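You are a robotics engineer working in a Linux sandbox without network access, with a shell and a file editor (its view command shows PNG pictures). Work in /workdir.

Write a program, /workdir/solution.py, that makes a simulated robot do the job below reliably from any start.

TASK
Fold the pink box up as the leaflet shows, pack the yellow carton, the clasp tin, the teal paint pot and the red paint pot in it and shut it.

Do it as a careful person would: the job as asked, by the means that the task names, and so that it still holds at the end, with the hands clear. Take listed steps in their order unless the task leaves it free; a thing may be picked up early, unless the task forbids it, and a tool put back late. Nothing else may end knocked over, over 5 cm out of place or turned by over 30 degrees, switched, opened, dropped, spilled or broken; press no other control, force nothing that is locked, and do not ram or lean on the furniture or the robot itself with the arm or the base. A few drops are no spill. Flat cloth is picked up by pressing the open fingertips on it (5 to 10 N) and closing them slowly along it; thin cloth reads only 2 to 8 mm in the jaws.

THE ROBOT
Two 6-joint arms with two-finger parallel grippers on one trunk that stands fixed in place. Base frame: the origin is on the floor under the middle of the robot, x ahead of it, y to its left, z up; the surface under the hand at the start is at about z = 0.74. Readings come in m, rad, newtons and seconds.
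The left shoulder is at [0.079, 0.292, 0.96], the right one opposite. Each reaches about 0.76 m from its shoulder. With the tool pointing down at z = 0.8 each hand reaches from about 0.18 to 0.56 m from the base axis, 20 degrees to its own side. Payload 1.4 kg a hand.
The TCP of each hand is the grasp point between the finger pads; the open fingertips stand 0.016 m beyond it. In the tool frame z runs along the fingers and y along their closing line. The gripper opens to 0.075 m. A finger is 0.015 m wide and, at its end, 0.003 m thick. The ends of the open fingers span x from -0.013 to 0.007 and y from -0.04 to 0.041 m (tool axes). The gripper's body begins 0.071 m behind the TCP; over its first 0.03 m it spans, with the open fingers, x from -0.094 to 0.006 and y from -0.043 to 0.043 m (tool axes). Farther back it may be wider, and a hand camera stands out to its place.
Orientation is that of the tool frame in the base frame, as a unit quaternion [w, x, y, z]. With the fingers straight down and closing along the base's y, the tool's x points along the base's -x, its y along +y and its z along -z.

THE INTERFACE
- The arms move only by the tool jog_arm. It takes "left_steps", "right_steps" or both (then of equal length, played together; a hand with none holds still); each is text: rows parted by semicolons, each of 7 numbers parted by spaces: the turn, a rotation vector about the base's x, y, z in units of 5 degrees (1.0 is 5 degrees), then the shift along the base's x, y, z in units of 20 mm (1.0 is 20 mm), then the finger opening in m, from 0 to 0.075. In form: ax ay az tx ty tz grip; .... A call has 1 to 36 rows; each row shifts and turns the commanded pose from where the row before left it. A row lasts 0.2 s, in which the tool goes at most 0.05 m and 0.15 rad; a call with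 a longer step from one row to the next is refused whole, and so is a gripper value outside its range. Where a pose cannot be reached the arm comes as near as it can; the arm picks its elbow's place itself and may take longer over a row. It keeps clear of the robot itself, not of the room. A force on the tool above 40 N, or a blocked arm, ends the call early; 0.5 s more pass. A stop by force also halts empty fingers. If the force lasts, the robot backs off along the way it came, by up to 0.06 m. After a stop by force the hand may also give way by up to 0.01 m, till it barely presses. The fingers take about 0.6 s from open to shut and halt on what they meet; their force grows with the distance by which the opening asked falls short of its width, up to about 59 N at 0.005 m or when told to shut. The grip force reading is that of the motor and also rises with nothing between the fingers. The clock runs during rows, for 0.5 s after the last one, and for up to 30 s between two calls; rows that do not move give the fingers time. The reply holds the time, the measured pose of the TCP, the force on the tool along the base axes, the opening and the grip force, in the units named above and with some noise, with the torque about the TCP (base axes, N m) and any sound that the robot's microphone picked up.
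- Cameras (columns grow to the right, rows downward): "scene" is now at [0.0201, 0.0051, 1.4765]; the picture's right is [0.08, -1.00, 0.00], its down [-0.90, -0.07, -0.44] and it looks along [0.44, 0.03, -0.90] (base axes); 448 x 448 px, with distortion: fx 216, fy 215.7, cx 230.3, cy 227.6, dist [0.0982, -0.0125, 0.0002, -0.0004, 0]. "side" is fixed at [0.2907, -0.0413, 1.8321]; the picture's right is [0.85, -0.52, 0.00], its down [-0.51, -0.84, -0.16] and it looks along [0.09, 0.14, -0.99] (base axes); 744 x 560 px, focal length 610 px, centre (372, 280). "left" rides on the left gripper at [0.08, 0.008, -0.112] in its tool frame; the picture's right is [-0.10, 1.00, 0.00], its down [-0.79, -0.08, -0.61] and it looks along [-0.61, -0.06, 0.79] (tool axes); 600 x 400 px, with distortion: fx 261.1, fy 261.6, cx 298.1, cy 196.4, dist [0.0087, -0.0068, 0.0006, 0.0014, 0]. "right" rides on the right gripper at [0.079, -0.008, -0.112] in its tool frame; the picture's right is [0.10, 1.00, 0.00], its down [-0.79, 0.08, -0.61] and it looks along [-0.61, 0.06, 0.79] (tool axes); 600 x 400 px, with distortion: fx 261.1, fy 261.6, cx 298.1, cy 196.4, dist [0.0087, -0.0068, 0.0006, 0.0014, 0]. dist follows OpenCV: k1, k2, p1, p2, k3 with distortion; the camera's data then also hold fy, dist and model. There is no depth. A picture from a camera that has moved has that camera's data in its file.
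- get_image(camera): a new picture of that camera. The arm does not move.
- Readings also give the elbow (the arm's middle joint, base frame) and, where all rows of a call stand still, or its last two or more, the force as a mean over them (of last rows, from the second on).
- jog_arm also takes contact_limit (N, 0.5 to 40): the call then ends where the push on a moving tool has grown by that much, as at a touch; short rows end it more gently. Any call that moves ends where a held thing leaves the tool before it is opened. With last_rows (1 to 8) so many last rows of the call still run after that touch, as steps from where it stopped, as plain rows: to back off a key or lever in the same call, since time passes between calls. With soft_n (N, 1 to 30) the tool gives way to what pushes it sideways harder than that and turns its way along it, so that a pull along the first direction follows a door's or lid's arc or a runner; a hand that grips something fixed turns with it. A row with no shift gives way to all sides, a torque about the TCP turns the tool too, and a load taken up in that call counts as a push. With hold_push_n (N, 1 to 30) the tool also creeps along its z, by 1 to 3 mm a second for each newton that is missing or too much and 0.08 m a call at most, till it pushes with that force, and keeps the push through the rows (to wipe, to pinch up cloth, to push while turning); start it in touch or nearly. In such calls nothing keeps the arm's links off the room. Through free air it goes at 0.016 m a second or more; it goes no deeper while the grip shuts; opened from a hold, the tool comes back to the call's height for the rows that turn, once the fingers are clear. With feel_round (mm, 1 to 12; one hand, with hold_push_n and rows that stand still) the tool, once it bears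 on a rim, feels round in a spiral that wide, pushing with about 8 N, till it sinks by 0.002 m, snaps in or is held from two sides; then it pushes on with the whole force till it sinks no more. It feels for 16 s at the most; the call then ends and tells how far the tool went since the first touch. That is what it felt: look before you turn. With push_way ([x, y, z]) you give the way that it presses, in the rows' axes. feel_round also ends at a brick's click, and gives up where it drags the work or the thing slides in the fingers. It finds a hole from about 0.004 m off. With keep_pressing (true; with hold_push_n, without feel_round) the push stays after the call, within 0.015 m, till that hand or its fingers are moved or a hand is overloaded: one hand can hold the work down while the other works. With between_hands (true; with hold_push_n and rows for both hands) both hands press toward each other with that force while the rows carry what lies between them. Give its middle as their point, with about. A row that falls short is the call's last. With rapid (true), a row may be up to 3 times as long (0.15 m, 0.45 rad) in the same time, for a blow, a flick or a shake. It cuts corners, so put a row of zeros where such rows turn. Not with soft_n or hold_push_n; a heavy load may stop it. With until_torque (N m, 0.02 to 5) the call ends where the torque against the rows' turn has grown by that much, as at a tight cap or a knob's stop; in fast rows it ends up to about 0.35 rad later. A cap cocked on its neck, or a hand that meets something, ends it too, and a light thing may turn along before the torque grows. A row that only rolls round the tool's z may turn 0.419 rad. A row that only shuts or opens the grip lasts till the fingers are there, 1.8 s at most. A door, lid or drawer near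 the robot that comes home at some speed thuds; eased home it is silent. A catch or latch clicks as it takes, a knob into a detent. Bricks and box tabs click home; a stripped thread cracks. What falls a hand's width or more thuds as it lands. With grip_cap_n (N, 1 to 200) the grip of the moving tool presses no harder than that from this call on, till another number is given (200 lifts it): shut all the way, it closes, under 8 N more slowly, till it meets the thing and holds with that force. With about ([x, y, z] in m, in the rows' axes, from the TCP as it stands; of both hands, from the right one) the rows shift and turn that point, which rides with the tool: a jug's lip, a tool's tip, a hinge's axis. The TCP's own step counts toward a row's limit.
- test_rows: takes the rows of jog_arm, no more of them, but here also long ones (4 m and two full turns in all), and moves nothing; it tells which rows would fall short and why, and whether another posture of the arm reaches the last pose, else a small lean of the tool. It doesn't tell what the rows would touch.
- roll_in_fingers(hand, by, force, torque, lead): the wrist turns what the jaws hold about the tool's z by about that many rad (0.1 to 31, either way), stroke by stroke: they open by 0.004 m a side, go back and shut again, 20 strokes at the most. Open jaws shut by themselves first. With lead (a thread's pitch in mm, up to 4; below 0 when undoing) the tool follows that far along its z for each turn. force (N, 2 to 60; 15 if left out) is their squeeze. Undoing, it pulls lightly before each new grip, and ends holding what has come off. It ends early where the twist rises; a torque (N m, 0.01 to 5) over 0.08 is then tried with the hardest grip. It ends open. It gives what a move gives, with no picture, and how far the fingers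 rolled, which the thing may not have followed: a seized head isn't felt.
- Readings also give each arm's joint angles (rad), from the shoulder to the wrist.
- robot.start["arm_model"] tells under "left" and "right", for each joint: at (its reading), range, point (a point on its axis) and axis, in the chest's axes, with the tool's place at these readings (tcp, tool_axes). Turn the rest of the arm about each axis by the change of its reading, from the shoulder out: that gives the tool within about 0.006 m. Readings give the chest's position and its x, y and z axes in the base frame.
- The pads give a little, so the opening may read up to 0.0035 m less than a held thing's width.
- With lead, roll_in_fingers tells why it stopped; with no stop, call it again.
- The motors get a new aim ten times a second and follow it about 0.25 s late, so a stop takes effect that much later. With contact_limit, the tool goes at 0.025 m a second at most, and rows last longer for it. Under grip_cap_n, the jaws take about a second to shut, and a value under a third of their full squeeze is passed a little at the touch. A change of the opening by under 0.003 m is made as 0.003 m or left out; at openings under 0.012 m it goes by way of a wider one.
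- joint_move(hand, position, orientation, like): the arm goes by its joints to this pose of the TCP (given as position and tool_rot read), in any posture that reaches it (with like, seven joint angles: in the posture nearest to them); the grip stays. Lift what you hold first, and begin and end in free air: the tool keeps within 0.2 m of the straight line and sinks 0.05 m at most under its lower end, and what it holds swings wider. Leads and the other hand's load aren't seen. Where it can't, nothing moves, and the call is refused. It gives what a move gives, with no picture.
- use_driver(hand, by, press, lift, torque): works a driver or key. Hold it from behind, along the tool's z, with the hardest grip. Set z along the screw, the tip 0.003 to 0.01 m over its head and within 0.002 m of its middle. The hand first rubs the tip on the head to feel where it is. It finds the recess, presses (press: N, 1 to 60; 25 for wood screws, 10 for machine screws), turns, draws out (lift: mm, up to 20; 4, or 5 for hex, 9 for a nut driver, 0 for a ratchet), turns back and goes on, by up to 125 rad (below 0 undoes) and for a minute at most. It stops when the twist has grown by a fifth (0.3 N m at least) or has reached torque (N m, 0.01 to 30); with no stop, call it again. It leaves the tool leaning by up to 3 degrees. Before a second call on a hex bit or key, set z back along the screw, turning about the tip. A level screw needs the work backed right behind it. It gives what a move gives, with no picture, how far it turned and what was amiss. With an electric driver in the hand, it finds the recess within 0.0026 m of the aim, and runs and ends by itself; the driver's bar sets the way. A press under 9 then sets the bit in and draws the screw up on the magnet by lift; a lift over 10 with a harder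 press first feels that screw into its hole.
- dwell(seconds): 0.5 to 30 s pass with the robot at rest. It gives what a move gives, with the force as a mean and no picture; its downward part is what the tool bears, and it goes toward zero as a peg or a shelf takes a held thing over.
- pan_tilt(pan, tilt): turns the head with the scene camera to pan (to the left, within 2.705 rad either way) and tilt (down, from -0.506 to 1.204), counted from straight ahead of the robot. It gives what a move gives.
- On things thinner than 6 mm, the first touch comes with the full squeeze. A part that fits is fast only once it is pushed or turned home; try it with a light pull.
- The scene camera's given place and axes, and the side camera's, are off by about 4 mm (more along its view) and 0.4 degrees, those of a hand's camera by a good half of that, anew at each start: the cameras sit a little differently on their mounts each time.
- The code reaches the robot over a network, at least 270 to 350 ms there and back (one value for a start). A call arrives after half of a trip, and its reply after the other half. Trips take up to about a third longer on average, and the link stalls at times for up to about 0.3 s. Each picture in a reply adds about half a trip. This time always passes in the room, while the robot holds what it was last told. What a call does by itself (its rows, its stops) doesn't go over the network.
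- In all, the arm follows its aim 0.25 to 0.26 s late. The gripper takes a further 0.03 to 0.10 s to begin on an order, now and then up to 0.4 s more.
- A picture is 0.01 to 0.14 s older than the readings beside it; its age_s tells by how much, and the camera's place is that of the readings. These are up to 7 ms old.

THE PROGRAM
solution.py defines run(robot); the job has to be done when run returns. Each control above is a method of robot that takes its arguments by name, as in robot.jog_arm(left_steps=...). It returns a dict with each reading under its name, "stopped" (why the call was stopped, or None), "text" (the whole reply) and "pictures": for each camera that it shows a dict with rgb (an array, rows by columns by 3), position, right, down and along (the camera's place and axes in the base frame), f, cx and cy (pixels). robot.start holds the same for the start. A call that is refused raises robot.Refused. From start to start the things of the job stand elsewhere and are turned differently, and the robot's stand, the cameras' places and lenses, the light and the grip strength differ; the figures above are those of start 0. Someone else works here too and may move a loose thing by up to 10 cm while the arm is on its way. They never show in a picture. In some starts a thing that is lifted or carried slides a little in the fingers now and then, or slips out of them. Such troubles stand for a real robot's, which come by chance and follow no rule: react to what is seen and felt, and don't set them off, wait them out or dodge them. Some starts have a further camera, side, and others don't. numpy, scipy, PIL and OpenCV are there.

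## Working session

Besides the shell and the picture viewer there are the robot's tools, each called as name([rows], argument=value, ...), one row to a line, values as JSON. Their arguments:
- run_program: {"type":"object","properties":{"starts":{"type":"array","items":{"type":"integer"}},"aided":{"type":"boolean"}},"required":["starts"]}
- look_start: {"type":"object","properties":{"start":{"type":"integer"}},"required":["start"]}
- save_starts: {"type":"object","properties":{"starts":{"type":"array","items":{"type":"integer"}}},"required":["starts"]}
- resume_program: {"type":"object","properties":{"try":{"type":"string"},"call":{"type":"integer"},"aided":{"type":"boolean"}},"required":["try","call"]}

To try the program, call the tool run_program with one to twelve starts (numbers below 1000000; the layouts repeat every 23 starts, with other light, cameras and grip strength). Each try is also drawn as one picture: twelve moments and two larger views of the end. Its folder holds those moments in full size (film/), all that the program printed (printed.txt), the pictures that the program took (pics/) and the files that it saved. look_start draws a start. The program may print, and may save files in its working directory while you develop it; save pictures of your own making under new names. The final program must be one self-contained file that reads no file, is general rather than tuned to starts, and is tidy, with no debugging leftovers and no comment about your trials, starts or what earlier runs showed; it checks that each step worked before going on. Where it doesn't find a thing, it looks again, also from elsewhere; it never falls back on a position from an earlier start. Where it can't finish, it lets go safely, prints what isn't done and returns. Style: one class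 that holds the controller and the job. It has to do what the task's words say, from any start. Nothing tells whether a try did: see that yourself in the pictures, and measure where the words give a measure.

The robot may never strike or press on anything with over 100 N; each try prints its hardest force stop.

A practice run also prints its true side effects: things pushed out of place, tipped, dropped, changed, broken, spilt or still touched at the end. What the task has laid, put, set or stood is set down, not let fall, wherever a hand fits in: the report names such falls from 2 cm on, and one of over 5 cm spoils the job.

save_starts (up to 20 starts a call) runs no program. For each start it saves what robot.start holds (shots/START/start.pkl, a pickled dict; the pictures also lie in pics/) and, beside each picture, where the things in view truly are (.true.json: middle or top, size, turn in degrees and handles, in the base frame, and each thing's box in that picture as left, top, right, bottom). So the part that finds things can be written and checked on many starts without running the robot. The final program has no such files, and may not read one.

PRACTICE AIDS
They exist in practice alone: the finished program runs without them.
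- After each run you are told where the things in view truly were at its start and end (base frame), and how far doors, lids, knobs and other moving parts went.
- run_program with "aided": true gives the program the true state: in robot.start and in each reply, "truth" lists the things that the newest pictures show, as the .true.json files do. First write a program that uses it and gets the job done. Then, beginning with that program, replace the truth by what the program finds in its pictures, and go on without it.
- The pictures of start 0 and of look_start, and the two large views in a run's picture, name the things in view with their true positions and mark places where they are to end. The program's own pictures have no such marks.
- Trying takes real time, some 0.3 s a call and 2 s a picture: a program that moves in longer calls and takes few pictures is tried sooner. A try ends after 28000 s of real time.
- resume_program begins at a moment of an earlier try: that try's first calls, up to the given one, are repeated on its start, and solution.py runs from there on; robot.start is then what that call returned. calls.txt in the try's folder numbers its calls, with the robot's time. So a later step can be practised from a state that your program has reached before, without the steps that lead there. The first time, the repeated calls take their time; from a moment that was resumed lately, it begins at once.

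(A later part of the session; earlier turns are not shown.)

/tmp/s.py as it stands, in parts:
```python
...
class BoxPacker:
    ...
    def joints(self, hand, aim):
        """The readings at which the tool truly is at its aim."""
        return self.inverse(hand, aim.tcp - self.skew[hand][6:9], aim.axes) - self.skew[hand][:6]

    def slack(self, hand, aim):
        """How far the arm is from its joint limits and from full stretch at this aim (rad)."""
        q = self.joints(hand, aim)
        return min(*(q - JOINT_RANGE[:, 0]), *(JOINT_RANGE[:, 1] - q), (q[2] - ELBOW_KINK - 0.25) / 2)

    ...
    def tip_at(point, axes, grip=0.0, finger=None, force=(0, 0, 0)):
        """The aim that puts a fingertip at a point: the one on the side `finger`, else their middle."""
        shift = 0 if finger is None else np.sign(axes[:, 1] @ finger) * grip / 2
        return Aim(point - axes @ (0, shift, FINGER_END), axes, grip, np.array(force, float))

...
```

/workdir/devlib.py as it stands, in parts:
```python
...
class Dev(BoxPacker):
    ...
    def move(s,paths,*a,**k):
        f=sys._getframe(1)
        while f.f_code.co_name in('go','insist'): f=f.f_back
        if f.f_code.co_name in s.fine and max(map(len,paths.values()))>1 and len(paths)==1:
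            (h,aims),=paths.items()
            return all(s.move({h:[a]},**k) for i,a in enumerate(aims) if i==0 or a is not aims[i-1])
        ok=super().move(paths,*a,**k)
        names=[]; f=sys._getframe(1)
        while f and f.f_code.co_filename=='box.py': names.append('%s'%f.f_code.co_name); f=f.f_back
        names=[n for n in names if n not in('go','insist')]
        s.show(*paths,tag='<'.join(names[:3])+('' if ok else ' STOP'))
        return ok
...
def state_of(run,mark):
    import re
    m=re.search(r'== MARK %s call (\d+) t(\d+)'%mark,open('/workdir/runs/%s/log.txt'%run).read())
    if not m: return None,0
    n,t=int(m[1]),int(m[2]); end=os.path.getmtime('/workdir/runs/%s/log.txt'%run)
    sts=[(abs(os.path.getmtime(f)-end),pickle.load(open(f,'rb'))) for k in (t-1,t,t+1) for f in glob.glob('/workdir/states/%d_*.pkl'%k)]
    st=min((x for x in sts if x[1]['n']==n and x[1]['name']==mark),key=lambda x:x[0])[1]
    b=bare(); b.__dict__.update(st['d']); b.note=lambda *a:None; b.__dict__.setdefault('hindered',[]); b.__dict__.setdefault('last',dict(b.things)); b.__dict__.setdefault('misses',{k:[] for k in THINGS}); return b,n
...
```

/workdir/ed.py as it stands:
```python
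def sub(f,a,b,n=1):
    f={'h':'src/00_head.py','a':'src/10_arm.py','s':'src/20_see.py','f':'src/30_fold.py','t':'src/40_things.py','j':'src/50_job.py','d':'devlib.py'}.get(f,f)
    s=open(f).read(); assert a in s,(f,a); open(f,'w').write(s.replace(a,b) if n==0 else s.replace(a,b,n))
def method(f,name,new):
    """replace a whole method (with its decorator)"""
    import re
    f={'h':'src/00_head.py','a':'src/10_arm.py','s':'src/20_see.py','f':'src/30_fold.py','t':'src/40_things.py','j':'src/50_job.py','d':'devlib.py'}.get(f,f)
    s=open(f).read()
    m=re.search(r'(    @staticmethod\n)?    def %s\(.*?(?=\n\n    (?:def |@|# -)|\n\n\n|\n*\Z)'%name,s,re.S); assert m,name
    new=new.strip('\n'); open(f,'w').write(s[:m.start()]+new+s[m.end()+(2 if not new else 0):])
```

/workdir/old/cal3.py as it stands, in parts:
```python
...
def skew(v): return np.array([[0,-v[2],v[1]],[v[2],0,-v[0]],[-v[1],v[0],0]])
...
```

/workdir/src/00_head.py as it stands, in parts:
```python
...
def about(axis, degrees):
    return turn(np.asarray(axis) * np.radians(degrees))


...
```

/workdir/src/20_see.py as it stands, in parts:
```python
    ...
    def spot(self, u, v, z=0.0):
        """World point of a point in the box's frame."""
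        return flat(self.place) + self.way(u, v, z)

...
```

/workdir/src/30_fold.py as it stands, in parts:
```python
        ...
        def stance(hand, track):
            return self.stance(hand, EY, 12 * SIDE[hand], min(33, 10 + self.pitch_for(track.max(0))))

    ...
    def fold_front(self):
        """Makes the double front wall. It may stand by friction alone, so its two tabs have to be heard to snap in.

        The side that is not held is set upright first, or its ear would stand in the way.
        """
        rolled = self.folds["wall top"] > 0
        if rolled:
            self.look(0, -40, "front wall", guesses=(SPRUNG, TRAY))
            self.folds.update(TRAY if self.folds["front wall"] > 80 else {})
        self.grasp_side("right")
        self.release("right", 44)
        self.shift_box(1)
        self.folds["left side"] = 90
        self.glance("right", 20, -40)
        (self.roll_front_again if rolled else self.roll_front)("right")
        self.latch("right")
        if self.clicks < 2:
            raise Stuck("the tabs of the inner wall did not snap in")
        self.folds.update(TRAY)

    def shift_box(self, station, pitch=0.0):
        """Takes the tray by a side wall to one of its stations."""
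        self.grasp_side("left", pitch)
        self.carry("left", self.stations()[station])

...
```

```bash
cd /workdir; cat > t_tip.py <<'EOF'
from devlib import *
import glob
for d in sorted(glob.glob('runs/09[23]_start*')):
    b,n=state_of(d[5:],'fold_front')
    if b is None: continue
    out=[]
    for pitch in (0,10,20):
        hold=b.tip_at(b.spot(-86.5,20,14),b.stance('left',b.way(1,0),0,pitch),0); edge=b.spot(0,71.5)
        def tipped(by):
            swing=about(b.way(1,0),-by)
            return hold._replace(tcp=edge+swing@(hold.tcp-edge),axes=swing@hold.axes)
        out.append('%5.2f %5.2f'%(b.slack('left',tipped(0)),b.slack('left',tipped(48))))
        if pitch==0: q=b.joints('left',tipped(48))
    print(d[5:],np.round(b.place),' | '.join(out),np.round(q,2).tolist(),np.round(b.skew['left'][3:6],3).tolist())
EOF
python t_tip.py
```

```text
092_start122 [414.  40. -45.]  0.70  0.12 |  0.70  0.31 |  0.62  0.47 [0.11, 1.17, 1.15, 1.42, 0.96, 0.75] [0.011, -0.005, -0.071]
092_start125 [412.  41. -46.]  0.74  0.29 |  0.77  0.46 |  0.68  0.55 [0.11, 1.08, 1.3, 1.25, 0.91, 0.67] [0.124, 0.05, 0.022]
092_start126 [414. -33. -45.]  0.55  0.01 |  0.56  0.20 |  0.57  0.35 [0.27, 1.3, 0.88, 1.52, 0.86, 0.83] [-0.06, 0.004, 0.032]
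092_start127 [415.   2. -45.]  0.65  0.18 |  0.63  0.36 |  0.55  0.47 [0.18, 1.19, 1.1, 1.36, 0.86, 0.83] [0.05, 0.049, -0.052]
092_start128 [413.  -1. -45.]  0.64  0.15 |  0.66  0.33 |  0.58  0.46 [0.2, 1.19, 1.1, 1.39, 0.9, 0.79] [0.01, 0.001, -0.009]
092_start129 [412. -35. -46.]  0.61  0.26 |  0.57  0.40 |  0.49  0.46 [0.29, 1.16, 1.14, 1.28, 0.85, 0.89] [0.055, 0.013, -0.017]
092_start130 [412.  42. -44.]  0.68  0.09 |  0.71  0.28 |  0.65  0.44 [0.11, 1.19, 1.11, 1.45, 0.94, 0.73] [-0.011, 0.01, -0.024]
092_start131 [413.  -3. -45.]  0.61  0.05 |  0.64  0.24 |  0.63  0.39 [0.2, 1.24, 1.0, 1.49, 0.89, 0.77] [-0.041, 0.01, 0.026]
092_start132 [415. -31. -44.]  0.54 -0.01 |  0.56  0.19 |  0.57  0.34 [0.25, 1.32, 0.83, 1.55, 0.86, 0.82] [-0.053, 0.012, 0.043]
092_start133 [413.   6. -45.]  0.64  0.17 |  0.67  0.35 |  0.62  0.47 [0.21, 1.17, 1.14, 1.36, 0.91, 0.76] [0.003, -0.013, 0.045]
092_start134 [415. -34. -44.]  0.56  0.09 |  0.54  0.27 |  0.46  0.40 [0.27, 1.25, 0.97, 1.44, 0.87, 0.94] [-0.03, -0.008, -0.069]
092_start135 [414. -34. -45.]  0.58  0.17 |  0.59  0.34 |  0.51  0.43 [0.28, 1.21, 1.04, 1.36, 0.86, 0.88] [0.014, 0.002, -0.012]
093_start122 [415.  40. -45.]  0.68  0.08 |  0.71  0.28 |  0.63  0.44 [0.11, 1.2, 1.08, 1.45, 0.96, 0.76] [0.011, -0.006, -0.072]
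093_start133 [413.   7. -45.]  0.65  0.17 |  0.67  0.35 |  0.62  0.48 [0.21, 1.17, 1.14, 1.36, 0.92, 0.75] [0.001, -0.015, 0.043]
093_start136 [412. -34. -45.]  0.60  0.15 |  0.56  0.32 |  0.48  0.44 [0.26, 1.2, 1.07, 1.39, 0.86, 0.91] [-0.014, 0.015, -0.043]
093_start137 [414. -32. -44.]  0.56  0.11 |  0.57  0.29 |  0.53  0.40 [0.29, 1.24, 0.97, 1.43, 0.91, 0.87] [-0.024, -0.05, 0.017]
093_start138 [416.   2. -44.]  0.58 -0.10 |  0.61  0.11 |  0.63  0.27 [0.19, 1.32, 0.84, 1.64, 0.9, 0.77] [-0.1, 0.01, 0.014]
093_start139 [413.  42. -45.]  0.66  0.02 |  0.70  0.22 |  0.71  0.38 [0.11, 1.24, 1.02, 1.52, 0.94, 0.68] [-0.047, 0.009, 0.016]
093_start140 [416. -33. -45.]  0.54 -0.01 |  0.56  0.19 |  0.57  0.34 [0.26, 1.31, 0.85, 1.54, 0.83, 0.84] [-0.063, 0.038, 0.021]
093_start141 [415.  41. -45.]  0.69  0.08 |  0.72  0.27 |  0.69  0.44 [0.09, 1.2, 1.1, 1.45, 0.91, 0.69] [0.003, 0.045, -0.003]
093_start142 [414.   3. -45.]  0.66  0.19 |  0.66  0.37 |  0.57  0.49 [0.21, 1.15, 1.18, 1.34, 0.91, 0.79] [0.016, -0.013, -0.002]
093_start72 [413.  42. -45.]  0.71  0.13 |  0.74  0.31 |  0.67  0.47 [0.1, 1.16, 1.18, 1.41, 0.91, 0.7] [0.001, 0.046, -0.002]
093_start80 [418. -29. -45.]  0.53 -0.03 |  0.55  0.17 |  0.56  0.32 [0.27, 1.33, 0.8, 1.57, 0.87, 0.82] [-0.061, 0.003, 0.036]
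093_start92 [412.   6. -45.]  0.59 -0.10 |  0.62  0.11 |  0.64  0.28 [0.19, 1.31, 0.86, 1.63, 0.9, 0.75] [-0.1, 0.01, 0.021]
```

```bash
cd /workdir; cat > e13.py <<'EOF'
from ed import *
sub('f','''        self.shift_box(1)
        hold, edge''','''        self.shift_box(1, 20)
        hold, edge''')
sub('d','''        ok=super().move(paths,*a,**k)
        names=[]; f=sys._getframe(1)''','''        sl={h:min(s.slack(h,x) for x in aims) for h,aims in paths.items()}
        ok=super().move(paths,*a,**k)
        names=[]; f=sys._getframe(1)''')
sub('d','''tag='<'.join(names[:3])+('' if ok else ' STOP'))''','''tag='<'.join(names[:3])+('' if ok else ' STOP')+''.join(' SLACK%s=%.2f'%(h[0],v) for h,v in sl.items() if v<0.12))''')
EOF
python e13.py; python -c "import devlib"
```

```text
(no output)
```

run_program(starts=[92,138,143,144,145,146,147,148,149,150,151,152], aided=true)

```text
start 92: the program ran to its end; ended at 928 s after 510 calls; force stops 0; side effects: none; picture: runs/096_start92/film.png
truly, at the start (base frame, m): pink box middle [0.428, 0.017, 0.741], turned -59.0 degrees; yellow carton middle [0.317, -0.244, 0.753], turned -25.0 degrees; pink box inside top [0.429, 0.018, 0.743], turned -59.0 degrees; clasp tin middle [0.495, -0.202, 0.751], turned -50.0 degrees; teal paint pot middle [0.39, 0.206, 0.756], turned -142.0 degrees; red paint pot middle [0.271, 0.268, 0.756], turned 106.0 degrees; pink box inner wall middle [0.303, -0.058, 0.741], turned to 0.0 degrees (shut 90.0, open 0.0); pink box wall top middle [0.325, -0.045, 0.741], turned to -0.0 degrees (shut 90.0, open 0.0); pink box front wall middle [0.347, -0.031, 0.741], turned to -0.0 degrees (shut 90.0, open 0.0); pink box right front ear middle [0.401, -0.126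, 0.741], turned to -0.0 degrees (shut 90.0, open 0.0); pink box left front ear middle [0.289, 0.061, 0.741], turned to -0.0 degrees (shut 90.0, open 0.0); pink box right side middle [0.484, -0.077, 0.741], turned to 0.0 degrees (shut 90.0, open 0.0); pink box left side middle [0.372, 0.111, 0.741], turned to 0.0 degrees (shut 90.0, open 0.0); pink box back wall middle [0.509, 0.065, 0.741], turned to -0.0 degrees (shut 90.0, open 0.0); pink box right back ear middle [0.564, -0.029, 0.741], turned to 0.0 degrees (shut 90.0, open 0.0); pink box left back ear middle [0.452, 0.158, 0.741], turned to 0.0 degrees (shut 90.0, open 0.0)
truly, at the end (base frame, m): pink box middle [0.397, 0.069, 0.741], turned -180.0 degrees; yellow carton middle [0.371, 0.051, 0.756], turned 0.0 degrees; pink box inside top [0.397, 0.067, 0.743], turned -180.0 degrees; clasp tin middle [0.44, 0.049, 0.754], turned -65.0 degrees; teal paint pot middle [0.429, 0.098, 0.759], turned 144.0 degrees; red paint pot middle [0.365, 0.098, 0.759], turned 76.0 degrees; pink box wall top middle [0.396, 0.137, 0.787], turned to 81.3 degrees (shut 90.0, open 0.0); green clay dish middle [0.29, 0.426, 0.751], turned -90.0 degrees; pink box front wall middle [0.396, 0.14, 0.764], turned to 89.4 degrees (shut 90.0, open 0.0); pink box inner wall middle [0.396, 0.133, 0.765], turned to 97.7 degrees (shut 90.0, open 0.0); pink box lid flap middle [0.396, 0.129, 0.764], turned to 85.4 degrees (shut 90.0, open 0.0); pink box right side middle [0.31, 0.068, 0.764], turned to 89.5 degrees (shut 90.0, open 0.0); pink box right lid wing middle [0.318, 0.063, 0.768], turned to 99.6 degrees (shut 90.0, open 0.0); price tag middle [0.375, 0.47, 0.765], turned -90.0 degrees; stepped side panel middle [0.5, 0.432, 0.854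], turned -90.0 degrees; pink box lid middle [0.397, 0.062, 0.784], turned to 94.3 degrees (shut 90.0, open 0.0)
truly, parts that move: pink box inner wall turns from 90 (shut) to 0 (open) degrees: 0 at the start, 0 to 108.5 on the way, 97.7 at the end; pink box wall top turns from 90 (shut) to 0 (open) degrees: -0 at the start, -0 to 98.2 on the way, 81.3 at the end; pink box front wall turns from 90 (shut) to 0 (open) degrees: -0 at the start, -0 to 90.7 on the way, 89.4 at the end; pink box right front ear turns from 90 (shut) to 0 (open) degrees: -0 at the start, -27.8 to 148.5 on the way, 89.6 at the end; pink box left front ear turns from 90 (shut) to 0 (open) degrees: -0 at the start, -23.4 to 150.4 on the way, 89.6 at the end; pink box right side turns from 90 (shut) to 0 (open) degrees: 0 at the start, 0 to 146.3 on the way, 89.5 at the end; pink box left side turns from 90 (shut) to 0 (open) degrees: 0 at the start, 0 to 144.7 on the way, 89.6 at the end; pink box back wall turns from 90 (shut) to 0 (open) degrees: -0 at the start, -0 to 90.5 on the way, 87.5 at the end
survey#63 clear_the_way#112 lay_blank#129 fold_sides#183 fold_ears#234 fold_front#283 fold_wings#359 fold_flap#392 pack_all#477 close#502 t927

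start 138: the program ran to its end; ended at 936 s after 491 calls; force stops 0; side effects: none; picture: runs/096_start138/film.png
truly, at the start (base frame, m): pink box middle [0.428, 0.017, 0.741], turned -59.0 degrees; yellow carton middle [0.317, -0.244, 0.753], turned -25.0 degrees; pink box inside top [0.429, 0.018, 0.743], turned -59.0 degrees; clasp tin middle [0.495, -0.202, 0.751], turned -50.0 degrees; teal paint pot middle [0.39, 0.206, 0.756], turned -142.0 degrees; red paint pot middle [0.271, 0.268, 0.756], turned 106.0 degrees; pink box inner wall middle [0.303, -0.058, 0.741], turned to 0.0 degrees (shut 90.0, open 0.0); pink box wall top middle [0.325, -0.045, 0.741], turned to -0.0 degrees (shut 90.0, open 0.0); pink box front wall middle [0.347, -0.031, 0.741], turned to -0.0 degrees (shut 90.0, open 0.0); pink box right front ear middle [0.401, -0.126, 0.741], turned to -0.0 degrees (shut 90.0, open 0.0); pink box left front ear middle [0.289, 0.061, 0.741], turned to -0.0 degrees (shut 90.0, open 0.0); pink box right side middle [0.484, -0.077, 0.741], turned to 0.0 degrees (shut 90.0, open 0.0); pink box left side middle [0.372, 0.111, 0.741], turned to 0.0 degrees (shut 90.0, open 0.0); pink box left back ear middle [0.452, 0.158, 0.741], turned to 0.0 degrees (shut 90.0, open 0.0); pink box back wall middle [0.509, 0.065, 0.741], turned to -0.0 degrees (shut 90.0, open 0.0); pink box right back ear middle [0.564, -0.029, 0.741], turned to 0.0 degrees (shut 90.0, open 0.0)
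truly, at the end (base frame, m): pink box middle [0.398, 0.06, 0.741], turned -180.0 degrees; yellow carton middle [0.372, 0.041, 0.756], turned 1.0 degrees; pink box inside top [0.398, 0.059, 0.743], turned -180.0 degrees; clasp tin middle [0.44, 0.042, 0.754], turned -65.0 degrees; teal paint pot middle [0.432, 0.088, 0.759], turned 143.0 degrees; red paint pot middle [0.369, 0.09, 0.759], turned 76.0 degrees; pink box right front ear middle [0.34, 0.128, 0.764], turned to 89.6 degrees (shut 90.0, open 0.0); green clay dish middle [0.29, 0.426, 0.751], turned -90.0 degrees; pink box wall top middle [0.398, 0.129, 0.787], turned to 82.5 degrees (shut 90.0, open 0.0); pink box front wall middle [0.398, 0.132, 0.764], turned to 89.4 degrees (shut 90.0, open 0.0); pink box inner wall middle [0.398, 0.125, 0.765], turned to 96.5 degrees (shut 90.0, open 0.0); pink box lid flap middle [0.398, 0.121, 0.762], turned to 84.3 degrees (shut 90.0, open 0.0); pink box right side middle [0.311, 0.06, 0.764], turned to 89.7 degrees (shut 90.0, open 0.0); pink box right lid wing middle [0.319, 0.055, 0.766], turned to 99.3 degrees (shut 90.0, open 0.0); stepped side panel middle [0.5, 0.432, 0.854], turned -90.0 degrees; card holder middle [0.375, 0.47, 0.747], turned -90.0 degrees
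truly, parts that move: pink box inner wall turns from 90 (shut) to 0 (open) degrees: 0 at the start, 0 to 108.5 on the way, 96.5 at the end; pink box wall top turns from 90 (shut) to 0 (open) degrees: -0 at the start, -0 to 98.4 on the way, 82.5 at the end; pink box front wall turns from 90 (shut) to 0 (open) degrees: -0 at the start, -0 to 90.7 on the way, 89.4 at the end; pink box right front ear turns from 90 (shut) to 0 (open) degrees: -0 at the start, -30.3 to 150.2 on the way, 89.6 at the end; pink box left front ear turns from 90 (shut) to 0 (open) degrees: -0 at the start, -34.9 to 151 on the way, 89.6 at the end; pink box right side turns from 90 (shut) to 0 (open) degrees: 0 at the start, -0.1 to 147.4 on the way, 89.7 at the end; pink box left side turns from 90 (shut) to 0 (open) degrees: 0 at the start, 0 to 148.4 on the way, 90 at the end; pink box left back ear turns from 90 (shut) to 0 (open) degrees: 0 at the start, -34.8 to 165.7 on the way, 89.4 at the end
survey#53 clear_the_way#93 lay_blank#110 fold_sides#161 fold_ears#209 fold_front#254 fold_wings#333 fold_flap#365 pack_all#455 close#483 t935

start 143: the program ran to its end; ended at 1025 s after 546 calls; force stops 0; side effects: none; picture: runs/096_start143/film.png
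truly, at the start (base frame, m): pink box middle [0.464, 0.082, 0.741], turned -109.0 degrees; yellow carton middle [0.5, -0.147, 0.753], turned -98.0 degrees; pink box inside top [0.466, 0.081, 0.743], turned -109.0 degrees; clasp tin middle [0.609, -0.164, 0.751], turned -147.0 degrees; teal paint pot middle [0.469, 0.329, 0.756], turned 139.0 degrees; red paint pot middle [0.483, 0.265, 0.756], turned 140.0 degrees; pink clay dish middle [0.34, 0.564, 0.751], turned -90.0 degrees; green clay dish middle [0.34, 0.476, 0.751], turned -90.0 degrees; green cat key ring middle [0.33, 0.687, 0.773], turned -90.0 degrees; price tag middle [0.425, 0.52, 0.765], turned -90.0 degrees; card holder middle [0.425, 0.52, 0.747], turned -90.0 degrees; blue bear key ring middle [0.39, 0.687, 0.773], turned -90.0 degrees; stepped side panel middle [0.55, 0.558, 0.854], turned -90.0 degrees; stepped side panel middle [0.55, 0.482, 0.854], turned -90.0 degrees; folded t-shirt middle [0.45, -0.513, 0.771], turned -89.0 degrees; key ring holder middle [0.36, 0.78, 0.747], turned -90.0 degrees
truly, at the end (base frame, m): pink box middle [0.394, 0.113, 0.741], turned -179.0 degrees; yellow carton middle [0.368, 0.096, 0.756], turned -180.0 degrees; pink box inside top [0.394, 0.111, 0.743], turned -179.0 degrees; clasp tin middle [0.435, 0.094, 0.754], turned -163.0 degrees; teal paint pot middle [0.427, 0.142, 0.759], turned 50.0 degrees; red paint pot middle [0.364, 0.141, 0.759], turned 96.0 degrees; pink box right front ear middle [0.335, 0.18, 0.764], turned to 89.6 degrees (shut 90.0, open 0.0); pink box wall top middle [0.393, 0.181, 0.787], turned to 80.5 degrees (shut 90.0, open 0.0); pink box front wall middle [0.393, 0.184, 0.764], turned to 89.4 degrees (shut 90.0, open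 0.0); pink box right side middle [0.307, 0.111, 0.764], turned to 89.3 degrees (shut 90.0, open 0.0); pink box inner wall middle [0.393, 0.177, 0.765], turned to 98.5 degrees (shut 90.0, open 0.0); pink box right lid wing middle [0.315, 0.108, 0.767], turned to 99.4 degrees (shut 90.0, open 0.0); pink box lid flap middle [0.393, 0.174, 0.764], turned to 87.7 degrees (shut 90.0, open 0.0); pink box lid middle [0.394, 0.107, 0.784], turned to 92.4 degrees (shut 90.0, open 0.0); pink box left front ear middle [0.451, 0.182, 0.764], turned to 89.6 degrees (shut 90.0, open 0.0); green clay dish middle [0.34, 0.476, 0.751], turned -90.0 degrees
truly, parts that move: pink box inner wall turns from 90 (shut) to 0 (open) degrees: 0 at the start, 0 to 109.9 on the way, 98.5 at the end; pink box left front ear turns from 90 (shut) to 0 (open) degrees: -0 at the start, -22.3 to 154.8 on the way, 89.6 at the end; pink box wall top turns from 90 (shut) to 0 (open) degrees: -0 at the start, -0 to 98 on the way, 80.5 at the end; pink box front wall turns from 90 (shut) to 0 (open) degrees: -0 at the start, -0 to 90.8 on the way, 89.4 at the end; pink box left side turns from 90 (shut) to 0 (open) degrees: 0 at the start, 0 to 144.5 on the way, 89.8 at the end; pink box right front ear turns from 90 (shut) to 0 (open) degrees: -0 at the start, -25.6 to 148.2 on the way, 89.6 at the end; pink box back wall turns from 90 (shut) to 0 (open) degrees: -0 at the start, -0 to 90.6 on the way, 89.5 at the end; pink box left back ear turns from 90 (shut) to 0 (open) degrees: 0 at the start, -22.2 to 164.4 on the way, 89.5 at the end
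survey#48 clear_the_way#104 lay_blank#128 fold_sides#199 fold_ears#251 fold_front#303 fold_wings#379 fold_flap#414 pack_all#507 close#538 t1025

start 144: the program ran to its end; ended at 1013 s after 548 calls; force stops 0; side effects: none; picture: runs/096_start144/film.png
truly, at the start (base frame, m): pink box middle [0.42, -0.022, 0.741], turned -106.0 degrees; yellow carton middle [0.284, -0.298, 0.753], turned -34.0 degrees; pink box inside top [0.422, -0.023, 0.743], turned -106.0 degrees; clasp tin middle [0.523, -0.281, 0.751], turned -56.0 degrees; teal paint pot middle [0.553, 0.125, 0.756], turned 108.0 degrees; red paint pot middle [0.29, 0.164, 0.756], turned -164.0 degrees; pink box right side middle [0.39, -0.127, 0.741], turned to 0.0 degrees (shut 90.0, open 0.0); pink box inner wall middle [0.281, 0.018, 0.741], turned to 0.0 degrees (shut 90.0, open 0.0); pink box right front ear middle [0.297, -0.1, 0.741], turned to -0.0 degrees (shut 90.0, open 0.0); pink box wall top middle [0.305, 0.011, 0.741], turned to -0.0 degrees (shut 90.0, open 0.0); pink box front wall middle [0.33, 0.004, 0.741], turned to -0.0 degrees (shut 90.0, open 0.0); pink box left front ear middle [0.358, 0.11, 0.741], turned to -0.0 degrees (shut 90.0, open 0.0); pink box right back ear middle [0.48, -0.153, 0.741], turned to 0.0 degrees (shut 90.0, open 0.0); pink box left side middle [0.451, 0.083, 0.741], turned to 0.0 degrees (shut 90.0, open 0.0); pink box right lid wing middle [0.572, -0.169, 0.741], turned to 0.0 degrees (shut 90.0, open 0.0); pink box back wall middle [0.511, -0.048, 0.741], turned to -0.0 degrees (shut 90.0, open 0.0)
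truly, at the end (base frame, m): pink box middle [0.395, 0.034, 0.741], turned -179.0 degrees; yellow carton middle [0.366, 0.014, 0.756], turned 1.0 degrees; pink box inside top [0.395, 0.033, 0.743], turned -179.0 degrees; clasp tin middle [0.435, 0.017, 0.754], turned -55.0 degrees; teal paint pot middle [0.426, 0.066, 0.759], turned 29.0 degrees; red paint pot middle [0.36, 0.068, 0.759], turned 167.0 degrees; green clay dish middle [0.29, 0.326, 0.751], turned -90.0 degrees; price tag middle [0.375, 0.37, 0.765], turned -90.0 degrees; pink clay dish middle [0.29, 0.414, 0.751], turned -90.0 degrees; card holder middle [0.375, 0.37, 0.747], turned -90.0 degrees; stepped side panel middle [0.5, 0.332, 0.854], turned -90.0 degrees; pink box right front ear middle [0.336, 0.102, 0.764], turned to 89.6 degrees (shut 90.0, open 0.0); pink box wall top middle [0.394, 0.103, 0.787], turned to 82.2 degrees (shut 90.0, open 0.0); pink box front wall middle [0.394, 0.106, 0.764], turned to 89.4 degrees (shut 90.0, open 0.0); stepped side panel middle [0.5, 0.408, 0.854], turned -90.0 degrees; pink box inner wall middle [0.394, 0.099, 0.765], turned to 96.8 degrees (shut 90.0, open 0.0)
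truly, parts that move: pink box right side turns from 90 (shut) to 0 (open) degrees: 0 at the start, 0 to 150.4 on the way, 89.6 at the end; pink box inner wall turns from 90 (shut) to 0 (open) degrees: 0 at the start, 0 to 101.2 on the way, 96.8 at the end; pink box right front ear turns from 90 (shut) to 0 (open) degrees: -0 at the start, -43.1 to 152.4 on the way, 89.6 at the end; pink box wall top turns from 90 (shut) to 0 (open) degrees: -0 at the start, -0 to 98.2 on the way, 82.2 at the end; pink box front wall turns from 90 (shut) to 0 (open) degrees: -0 at the start, -0 to 90.7 on the way, 89.4 at the end; pink box left front ear turns from 90 (shut) to 0 (open) degrees: -0 at the start, -28.8 to 152 on the way, 89.6 at the end; pink box right back ear turns from 90 (shut) to 0 (open) degrees: 0 at the start, -43 to 164.9 on the way, 89.4 at the end; pink box left side turns from 90 (shut) to 0 (open) degrees: 0 at the start, 0 to 147.1 on the way, 90 at the end
survey#44 clear_the_way#76 lay_blank#87 fold_sides#147 fold_ears#205 fold_front#254 fold_wings#375 fold_flap#407 pack_all#510 close#540 t1013

start 145: the program ran to its end; ended at 1030 s after 552 calls; force stops 0; side effects: none; picture: runs/096_start145/film.png
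truly, at the start (base frame, m): pink box middle [0.454, 0.056, 0.741], turned -90.0 degrees; yellow carton middle [0.575, -0.137, 0.753], turned 44.0 degrees; pink box inside top [0.456, 0.056, 0.743], turned -90.0 degrees; clasp tin middle [0.394, -0.148, 0.751], turned 115.0 degrees; teal paint pot middle [0.393, 0.245, 0.756], turned 75.0 degrees; red paint pot middle [0.547, 0.218, 0.756], turned -141.0 degrees; folded t-shirt middle [0.5, -0.513, 0.771], turned -89.0 degrees; folded t-shirt middle [0.491, -0.51, 0.75], turned -91.0 degrees; pink box left front ear middle [0.358, 0.166, 0.741], turned to -0.0 degrees (shut 90.0, open 0.0); pink box inner wall middle [0.308, 0.057, 0.741], turned to -0.0 degrees (shut 90.0, open 0.0); pink box wall top middle [0.334, 0.057, 0.741], turned to -0.0 degrees (shut 90.0, open 0.0); pink box front wall middle [0.36, 0.057, 0.741], turned to -0.0 degrees (shut 90.0, open 0.0); pink box left side middle [0.455, 0.165, 0.741], turned to 0.0 degrees (shut 90.0, open 0.0); pink box right front ear middle [0.356, -0.052, 0.741], turned to -0.0 degrees (shut 90.0, open 0.0); pink box left back ear middle [0.548, 0.164, 0.741], turned to 0.0 degrees (shut 90.0, open 0.0); pink box right side middle [0.453, -0.053, 0.741], turned to 0.0 degrees (shut 90.0, open 0.0)
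truly, at the end (base frame, m): pink box middle [0.404, 0.113, 0.741], turned -180.0 degrees; yellow carton middle [0.375, 0.095, 0.756], turned 1.0 degrees; pink box inside top [0.404, 0.111, 0.743], turned -180.0 degrees; clasp tin middle [0.447, 0.093, 0.754], turned 86.0 degrees; teal paint pot middle [0.438, 0.143, 0.759], turned -1.0 degrees; red paint pot middle [0.376, 0.144, 0.759], turned 144.0 degrees; pink box right front ear middle [0.346, 0.181, 0.764], turned to 89.6 degrees (shut 90.0, open 0.0); pink box wall top middle [0.404, 0.181, 0.787], turned to 81.2 degrees (shut 90.0, open 0.0); pink box front wall middle [0.404, 0.184, 0.764], turned to 89.4 degrees (shut 90.0, open 0.0); pink box right side middle [0.318, 0.113, 0.764], turned to 89.6 degrees (shut 90.0, open 0.0); pink box inner wall middle [0.404, 0.177, 0.765], turned to 97.7 degrees (shut 90.0, open 0.0); pink box right lid wing middle [0.325, 0.108, 0.767], turned to 99.8 degrees (shut 90.0, open 0.0); pink box lid flap middle [0.404, 0.173, 0.762], turned to 85.3 degrees (shut 90.0, open 0.0); pink box lid middle [0.404, 0.106, 0.783], turned to 94.5 degrees (shut 90.0, open 0.0); pink box left front ear middle [0.462, 0.181, 0.764], turned to 89.6 degrees (shut 90.0, open 0.0); green clay dish middle [0.39, 0.476, 0.751], turned -90.0 degrees
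truly, parts that move: pink box left front ear turns from 90 (shut) to 0 (open) degrees: -0 at the start, -11.4 to 153.5 on the way, 89.6 at the end; pink box inner wall turns from 90 (shut) to 0 (open) degrees: -0 at the start, -0 to 110 on the way, 97.7 at the end; pink box wall top turns from 90 (shut) to 0 (open) degrees: -0 at the start, -0 to 98.5 on the way, 81.2 at the end; pink box front wall turns from 90 (shut) to 0 (open) degrees: -0 at the start, -0.2 to 90.9 on the way, 89.4 at the end; pink box left side turns from 90 (shut) to 0 (open) degrees: 0 at the start, -0.1 to 141.3 on the way, 89.9 at the end; pink box right front ear turns from 90 (shut) to 0 (open) degrees: -0 at the start, -42.7 to 151.3 on the way, 89.6 at the end; pink box left back ear turns from 90 (shut) to 0 (open) degrees: 0 at the start, -11.4 to 161.2 on the way, 89.4 at the end; pink box right side turns from 90 (shut) to 0 (open) degrees: 0 at the start, -0.1 to 150.4 on the way, 89.6 at the end
survey#46 clear_the_way#107 lay_blank#127 fold_sides#181 fold_ears#235 fold_front#284 fold_wings#392 fold_flap#425 pack_all#515 close#544 t1030

start 146: the program ran to its end; ended at 906 s after 480 calls; force stops 0; side effects: none; picture: runs/096_start146/film.png
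truly, at the start (base frame, m): pink box middle [0.367, -0.072, 0.741], turned -124.0 degrees; yellow carton middle [0.317, -0.326, 0.753], turned 88.0 degrees; pink box inside top [0.368, -0.073, 0.743], turned -124.0 degrees; clasp tin middle [0.401, -0.284, 0.751], turned -143.0 degrees; teal paint pot middle [0.264, 0.167, 0.756], turned 110.0 degrees; red paint pot middle [0.439, 0.219, 0.756], turned -175.0 degrees; pink box right back ear middle [0.383, -0.215, 0.741], turned to 0.0 degrees (shut 90.0, open 0.0); pink box right lid wing middle [0.465, -0.259, 0.741], turned to 0.0 degrees (shut 90.0, open 0.0); pink box right side middle [0.305, -0.163, 0.741], turned to 0.0 degrees (shut 90.0, open 0.0); pink box inner wall middle [0.246, 0.01, 0.741], turned to 0.0 degrees (shut 90.0, open 0.0); pink box wall top middle [0.267, -0.005, 0.741], turned to -0.0 degrees (shut 90.0, open 0.0); pink box left front ear middle [0.348, 0.072, 0.741], turned to -0.0 degrees (shut 90.0, open 0.0); pink box front wall middle [0.289, -0.019, 0.741], turned to -0.0 degrees (shut 90.0, open 0.0); pink box back wall middle [0.445, -0.125, 0.741], turned to -0.0 degrees (shut 90.0, open 0.0); pink box lid middle [0.518, -0.175, 0.741], turned to -0.0 degrees (shut 90.0, open 0.0); pink box right front ear middle [0.225, -0.108, 0.741], turned to -0.0 degrees (shut 90.0, open 0.0)
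truly, at the end (base frame, m): pink box middle [0.4, 0.036, 0.741], turned -179.0 degrees; yellow carton middle [0.375, 0.015, 0.756], turned -179.0 degrees; pink box inside top [0.4, 0.034, 0.743], turned -179.0 degrees; clasp tin middle [0.443, 0.016, 0.754], turned -144.0 degrees; teal paint pot middle [0.432, 0.068, 0.759], turned 96.0 degrees; red paint pot middle [0.369, 0.065, 0.759], turned 111.0 degrees; green clay dish middle [0.24, 0.326, 0.751], turned -90.0 degrees; stepped side panel middle [0.45, 0.332, 0.854], turned -90.0 degrees; price tag middle [0.325, 0.37, 0.765], turned -90.0 degrees; card holder middle [0.325, 0.37, 0.747], turned -90.0 degrees; pink clay dish middle [0.24, 0.414, 0.751], turned -90.0 degrees; stepped side panel middle [0.45, 0.408, 0.854], turned -90.0 degrees; pink box right front ear middle [0.341, 0.104, 0.764], turned to 89.6 degrees (shut 90.0, open 0.0); pink box wall top middle [0.399, 0.105, 0.787], turned to 80.4 degrees (shut 90.0, open 0.0); pink box front wall middle [0.399, 0.108, 0.764], turned to 89.4 degrees (shut 90.0, open 0.0); panel holder middle [0.45, 0.37, 0.752], turned -90.0 degrees
truly, parts that move: pink box right back ear turns from 90 (shut) to 0 (open) degrees: 0 at the start, -27.7 to 164.7 on the way, 89.5 at the end; pink box right lid wing turns from 90 (shut) to 0 (open) degrees: 0 at the start, -0.1 to 172 on the way, 99.6 at the end; pink box right side turns from 90 (shut) to 0 (open) degrees: 0 at the start, 0 to 146.2 on the way, 89.5 at the end; pink box inner wall turns from 90 (shut) to 0 (open) degrees: 0 at the start, 0 to 100.6 on the way, 98.6 at the end; pink box wall top turns from 90 (shut) to 0 (open) degrees: -0 at the start, -0 to 98.3 on the way, 80.4 at the end; pink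 box left front ear turns from 90 (shut) to 0 (open) degrees: -0 at the start, -26.4 to 149.9 on the way, 89.6 at the end; pink box front wall turns from 90 (shut) to 0 (open) degrees: -0 at the start, -0 to 90.7 on the way, 89.4 at the end; pink box back wall turns from 90 (shut) to 0 (open) degrees: -0 at the start, -0.5 to 90.5 on the way, 89.6 at the end
survey#44 clear_the_way#57 lay_blank#75 fold_sides#137 fold_ears#191 fold_front#233 fold_wings#315 fold_flap#350 pack_all#442 close#472 t906

start 147: the program ran to its end; ended at 982 s after 497 calls; force stops 0; side effects: none; picture: runs/096_start147/film.png
truly, at the start (base frame, m): pink box middle [0.443, -0.021, 0.741], turned -63.0 degrees; yellow carton middle [0.352, -0.284, 0.753], turned 135.0 degrees; pink box inside top [0.444, -0.021, 0.743], turned -63.0 degrees; clasp tin middle [0.562, -0.253, 0.751], turned 146.0 degrees; teal paint pot middle [0.478, 0.301, 0.756], turned -1.0 degrees; red paint pot middle [0.339, 0.13, 0.756], turned 87.0 degrees; pink box left front ear middle [0.307, 0.031, 0.741], turned to -0.0 degrees (shut 90.0, open 0.0); pink box left side middle [0.393, 0.076, 0.741], turned to 0.0 degrees (shut 90.0, open 0.0); pink box right front ear middle [0.406, -0.163, 0.741], turned to -0.0 degrees (shut 90.0, open 0.0); pink box left back ear middle [0.476, 0.118, 0.741], turned to 0.0 degrees (shut 90.0, open 0.0); pink box inner wall middle [0.313, -0.088, 0.741], turned to 0.0 degrees (shut 90.0, open 0.0); pink box wall top middle [0.336, -0.076, 0.741], turned to -0.0 degrees (shut 90.0, open 0.0); pink box front wall middle [0.359, -0.064, 0.741], turned to -0.0 degrees (shut 90.0, open 0.0); pink box right side middle [0.492, -0.119, 0.741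], turned to 0.0 degrees (shut 90.0, open 0.0); pink box back wall middle [0.526, 0.022, 0.741], turned to -0.0 degrees (shut 90.0, open 0.0); pink box left lid wing middle [0.563, 0.152, 0.741], turned to 0.0 degrees (shut 90.0, open 0.0)
truly, at the end (base frame, m): pink box middle [0.4, 0.036, 0.741], turned -179.0 degrees; yellow carton middle [0.375, 0.018, 0.756], turned -179.0 degrees; pink box inside top [0.4, 0.034, 0.743], turned -179.0 degrees; clasp tin middle [0.445, 0.02, 0.754], turned 147.0 degrees; teal paint pot middle [0.431, 0.066, 0.759], turned -90.0 degrees; red paint pot middle [0.37, 0.068, 0.759], turned 72.0 degrees; green clay dish middle [0.34, 0.376, 0.751], turned -90.0 degrees; pink box right front ear middle [0.341, 0.103, 0.764], turned to 89.6 degrees (shut 90.0, open 0.0); pink box wall top middle [0.399, 0.104, 0.787], turned to 80.9 degrees (shut 90.0, open 0.0); price tag middle [0.425, 0.42, 0.765], turned -90.0 degrees; pink box front wall middle [0.399, 0.108, 0.764], turned to 89.4 degrees (shut 90.0, open 0.0); pink clay dish middle [0.34, 0.464, 0.751], turned -90.0 degrees; pink box inner wall middle [0.399, 0.101, 0.765], turned to 98.1 degrees (shut 90.0, open 0.0); pink box lid flap middle [0.399, 0.096, 0.763], turned to 84.8 degrees (shut 90.0, open 0.0); card holder middle [0.425, 0.42, 0.747], turned -90.0 degrees; pink box right side middle [0.314, 0.035, 0.764], turned to 89.6 degrees (shut 90.0, open 0.0)
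truly, parts that move: pink box left front ear turns from 90 (shut) to 0 (open) degrees: -0 at the start, -28.4 to 148.9 on the way, 89.6 at the end; pink box left side turns from 90 (shut) to 0 (open) degrees: 0 at the start, 0 to 147 on the way, 89.7 at the end; pink box right front ear turns from 90 (shut) to 0 (open) degrees: -0 at the start, -35.8 to 152.2 on the way, 89.6 at the end; pink box left back ear turns from 90 (shut) to 0 (open) degrees: 0 at the start, -28.3 to 164.3 on the way, 89.4 at the end; pink box inner wall turns from 90 (shut) to 0 (open) degrees: 0 at the start, 0 to 107.8 on the way, 98.1 at the end; pink box wall top turns from 90 (shut) to 0 (open) degrees: -0 at the start, -0 to 98.2 on the way, 80.9 at the end; pink box front wall turns from 90 (shut) to 0 (open) degrees: -0 at the start, -0 to 90.7 on the way, 89.4 at the end; pink box right side turns from 90 (shut) to 0 (open) degrees: 0 at the start, 0 to 148.8 on the way, 89.6 at the end
survey#44 clear_the_way#93 lay_blank#110 fold_sides#163 fold_ears#214 fold_front#265 fold_wings#344 fold_flap#374 pack_all#460 close#488 t982

start 148: the program ran to its end; ended at 943 s after 529 calls; force stops 0; side effects: none; picture: runs/096_start148/film.png
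truly, at the start (base frame, m): pink box middle [0.364, 0.107, 0.741], turned -62.0 degrees; yellow carton middle [0.516, -0.107, 0.753], turned 5.0 degrees; pink box inside top [0.366, 0.108, 0.743], turned -62.0 degrees; clasp tin middle [0.355, -0.149, 0.751], turned 8.0 degrees; teal paint pot middle [0.207, 0.249, 0.756], turned 67.0 degrees; red paint pot middle [0.314, 0.336, 0.756], turned -92.0 degrees; pink box left back ear middle [0.397, 0.247, 0.741], turned to 0.0 degrees (shut 90.0, open 0.0); pink box left side middle [0.314, 0.204, 0.741], turned to 0.0 degrees (shut 90.0, open 0.0); pink box right front ear middle [0.33, -0.034, 0.741], turned to -0.0 degrees (shut 90.0, open 0.0); pink box inner wall middle [0.236, 0.04, 0.741], turned to 0.0 degrees (shut 90.0, open 0.0); pink box wall top middle [0.258, 0.052, 0.741], turned to -0.0 degrees (shut 90.0, open 0.0); pink box front wall middle [0.281, 0.064, 0.741], turned to -0.0 degrees (shut 90.0, open 0.0); pink box back wall middle [0.448, 0.151, 0.741], turned to -0.0 degrees (shut 90.0, open 0.0); pink box left lid wing middle [0.483, 0.282, 0.741], turned to 0.0 degrees (shut 90.0, open 0.0); pink box left front ear middle [0.228, 0.159, 0.741], turned to -0.0 degrees (shut 90.0, open 0.0); pink box right side middle [0.415, 0.011, 0.741], turned to 0.0 degrees (shut 90.0, open 0.0)
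truly, at the end (base frame, m): pink box middle [0.41, 0.107, 0.741], turned -180.0 degrees; yellow carton middle [0.382, 0.089, 0.756], turned 1.0 degrees; pink box inside top [0.41, 0.105, 0.743], turned -180.0 degrees; clasp tin middle [0.453, 0.087, 0.754], turned -22.0 degrees; teal paint pot middle [0.445, 0.141, 0.759], turned 82.0 degrees; red paint pot middle [0.381, 0.141, 0.759], turned 134.0 degrees; pink box wall top middle [0.41, 0.176, 0.787], turned to 81.2 degrees (shut 90.0, open 0.0); pink box right side middle [0.323, 0.107, 0.764], turned to 89.5 degrees (shut 90.0, open 0.0); pink box front wall middle [0.41, 0.179, 0.764], turned to 89.4 degrees (shut 90.0, open 0.0); pink box inner wall middle [0.41, 0.172, 0.765], turned to 97.8 degrees (shut 90.0, open 0.0); pink box right lid wing middle [0.331, 0.103, 0.767], turned to 99.0 degrees (shut 90.0, open 0.0); pink box lid flap middle [0.41, 0.168, 0.763], turned to 85.8 degrees (shut 90.0, open 0.0); pink box lid middle [0.41, 0.101, 0.784], turned to 94.0 degrees (shut 90.0, open 0.0); green clay dish middle [0.24, 0.476, 0.751], turned -90.0 degrees; stepped side panel middle [0.45, 0.482, 0.854], turned -90.0 degrees; pink box left front ear middle [0.468, 0.176, 0.764], turned to 89.6 degrees (shut 90.0, open 0.0)
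truly, parts that move: pink box left back ear turns from 90 (shut) to 0 (open) degrees: 0 at the start, -7 to 165.8 on the way, 89.5 at the end; pink box left side turns from 90 (shut) to 0 (open) degrees: 0 at the start, 0 to 139 on the way, 90.6 at the end; pink box right front ear turns from 90 (shut) to 0 (open) degrees: -0 at the start, -35.2 to 148.9 on the way, 89.6 at the end; pink box inner wall turns from 90 (shut) to 0 (open) degrees: 0 at the start, 0 to 109 on the way, 97.8 at the end; pink box wall top turns from 90 (shut) to 0 (open) degrees: -0 at the start, -0 to 98.1 on the way, 81.2 at the end; pink box front wall turns from 90 (shut) to 0 (open) degrees: -0 at the start, -0 to 90.7 on the way, 89.4 at the end; pink box back wall turns from 90 (shut) to 0 (open) degrees: -0 at the start, -0.3 to 90.6 on the way, 88.4 at the end; pink box left lid wing turns from 90 (shut) to 0 (open) degrees: 0 at the start, -0.1 to 172 on the way, 99 at the end
survey#60 clear_the_way#92 lay_blank#110 fold_sides#164 fold_ears#217 fold_front#263 fold_wings#341 fold_flap#375 pack_all#492 close#521 t943

start 149: the program ran to its end; ended at 939 s after 500 calls; force stops 0; side effects: none; picture: runs/096_start149/film.png
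truly, at the start (base frame, m): pink box middle [0.401, -0.045, 0.741], turned -85.0 degrees; yellow carton middle [0.39, -0.256, 0.753], turned 164.0 degrees; pink box inside top [0.402, -0.045, 0.743], turned -85.0 degrees; clasp tin middle [0.626, -0.236, 0.751], turned -83.0 degrees; teal paint pot middle [0.258, 0.203, 0.756], turned -8.0 degrees; red paint pot middle [0.453, 0.166, 0.756], turned 67.0 degrees; pink box left front ear middle [0.295, 0.056, 0.741], turned to -0.0 degrees (shut 90.0, open 0.0); pink box right front ear middle [0.313, -0.162, 0.741], turned to -0.0 degrees (shut 90.0, open 0.0); pink box left side middle [0.392, 0.064, 0.741], turned to 0.0 degrees (shut 90.0, open 0.0); pink box right side middle [0.41, -0.154, 0.741], turned to 0.0 degrees (shut 90.0, open 0.0); pink box front wall middle [0.307, -0.053, 0.741], turned to -0.0 degrees (shut 90.0, open 0.0); pink box wall top middle [0.281, -0.055, 0.741], turned to -0.0 degrees (shut 90.0, open 0.0); pink box inner wall middle [0.255, -0.057, 0.741], turned to 0.0 degrees (shut 90.0, open 0.0); pink box left back ear middle [0.485, 0.071, 0.741], turned to 0.0 degrees (shut 90.0, open 0.0); pink box right back ear middle [0.503, -0.146, 0.741], turned to 0.0 degrees (shut 90.0, open 0.0); pink box back wall middle [0.494, -0.037, 0.741], turned to -0.0 degrees (shut 90.0, open 0.0)
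truly, at the end (base frame, m): pink box middle [0.398, 0.034, 0.741], turned -180.0 degrees; yellow carton middle [0.374, 0.018, 0.756], turned 180.0 degrees; pink box inside top [0.398, 0.033, 0.743], turned -180.0 degrees; clasp tin middle [0.443, 0.016, 0.754], turned -82.0 degrees; teal paint pot middle [0.43, 0.065, 0.759], turned -22.0 degrees; red paint pot middle [0.369, 0.066, 0.759], turned -8.0 degrees; green clay dish middle [0.29, 0.376, 0.751], turned -90.0 degrees; pink box wall top middle [0.398, 0.103, 0.787], turned to 80.9 degrees (shut 90.0, open 0.0); stepped side panel middle [0.5, 0.382, 0.854], turned -90.0 degrees; pink clay dish middle [0.29, 0.464, 0.751], turned -90.0 degrees; card holder middle [0.375, 0.42, 0.747], turned -90.0 degrees; pink box front wall middle [0.398, 0.106, 0.764], turned to 89.4 degrees (shut 90.0, open 0.0); pink box inner wall middle [0.398, 0.099, 0.765], turned to 98.1 degrees (shut 90.0, open 0.0); pink box lid flap middle [0.398, 0.094, 0.765], turned to 85.4 degrees (shut 90.0, open 0.0); pink box right side middle [0.311, 0.034, 0.764], turned to 89.5 degrees (shut 90.0, open 0.0); pink box right lid wing middle [0.319, 0.03, 0.768], turned to 99.9 degrees (shut 90.0, open 0.0)
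truly, parts that move: pink box left front ear turns from 90 (shut) to 0 (open) degrees: -0 at the start, -23.9 to 151.5 on the way, 89.6 at the end; pink box right front ear turns from 90 (shut) to 0 (open) degrees: -0 at the start, -35.4 to 151.2 on the way, 89.6 at the end; pink box left side turns from 90 (shut) to 0 (open) degrees: 0 at the start, 0 to 145.2 on the way, 90.1 at the end; pink box right side turns from 90 (shut) to 0 (open) degrees: 0 at the start, 0 to 148.8 on the way, 89.5 at the end; pink box front wall turns from 90 (shut) to 0 (open) degrees: -0 at the start, -0 to 90.7 on the way, 89.4 at the end; pink box wall top turns from 90 (shut) to 0 (open) degrees: -0 at the start, -0 to 98.2 on the way, 80.9 at the end; pink box inner wall turns from 90 (shut) to 0 (open) degrees: 0 at the start, 0 to 100.4 on the way, 98.1 at the end; pink box left back ear turns from 90 (shut) to 0 (open) degrees: 0 at the start, -23.9 to 164.9 on the way, 89.4 at the end
survey#44 clear_the_way#106 lay_blank#115 fold_sides#164 fold_ears#222 fold_front#265 fold_wings#346 fold_flap#374 pack_all#461 close#492 t938

start 150: the program ran to its end; ended at 981 s after 507 calls; force stops 1, the hardest at 40 N; side effects: none; picture: runs/096_start150/film.png
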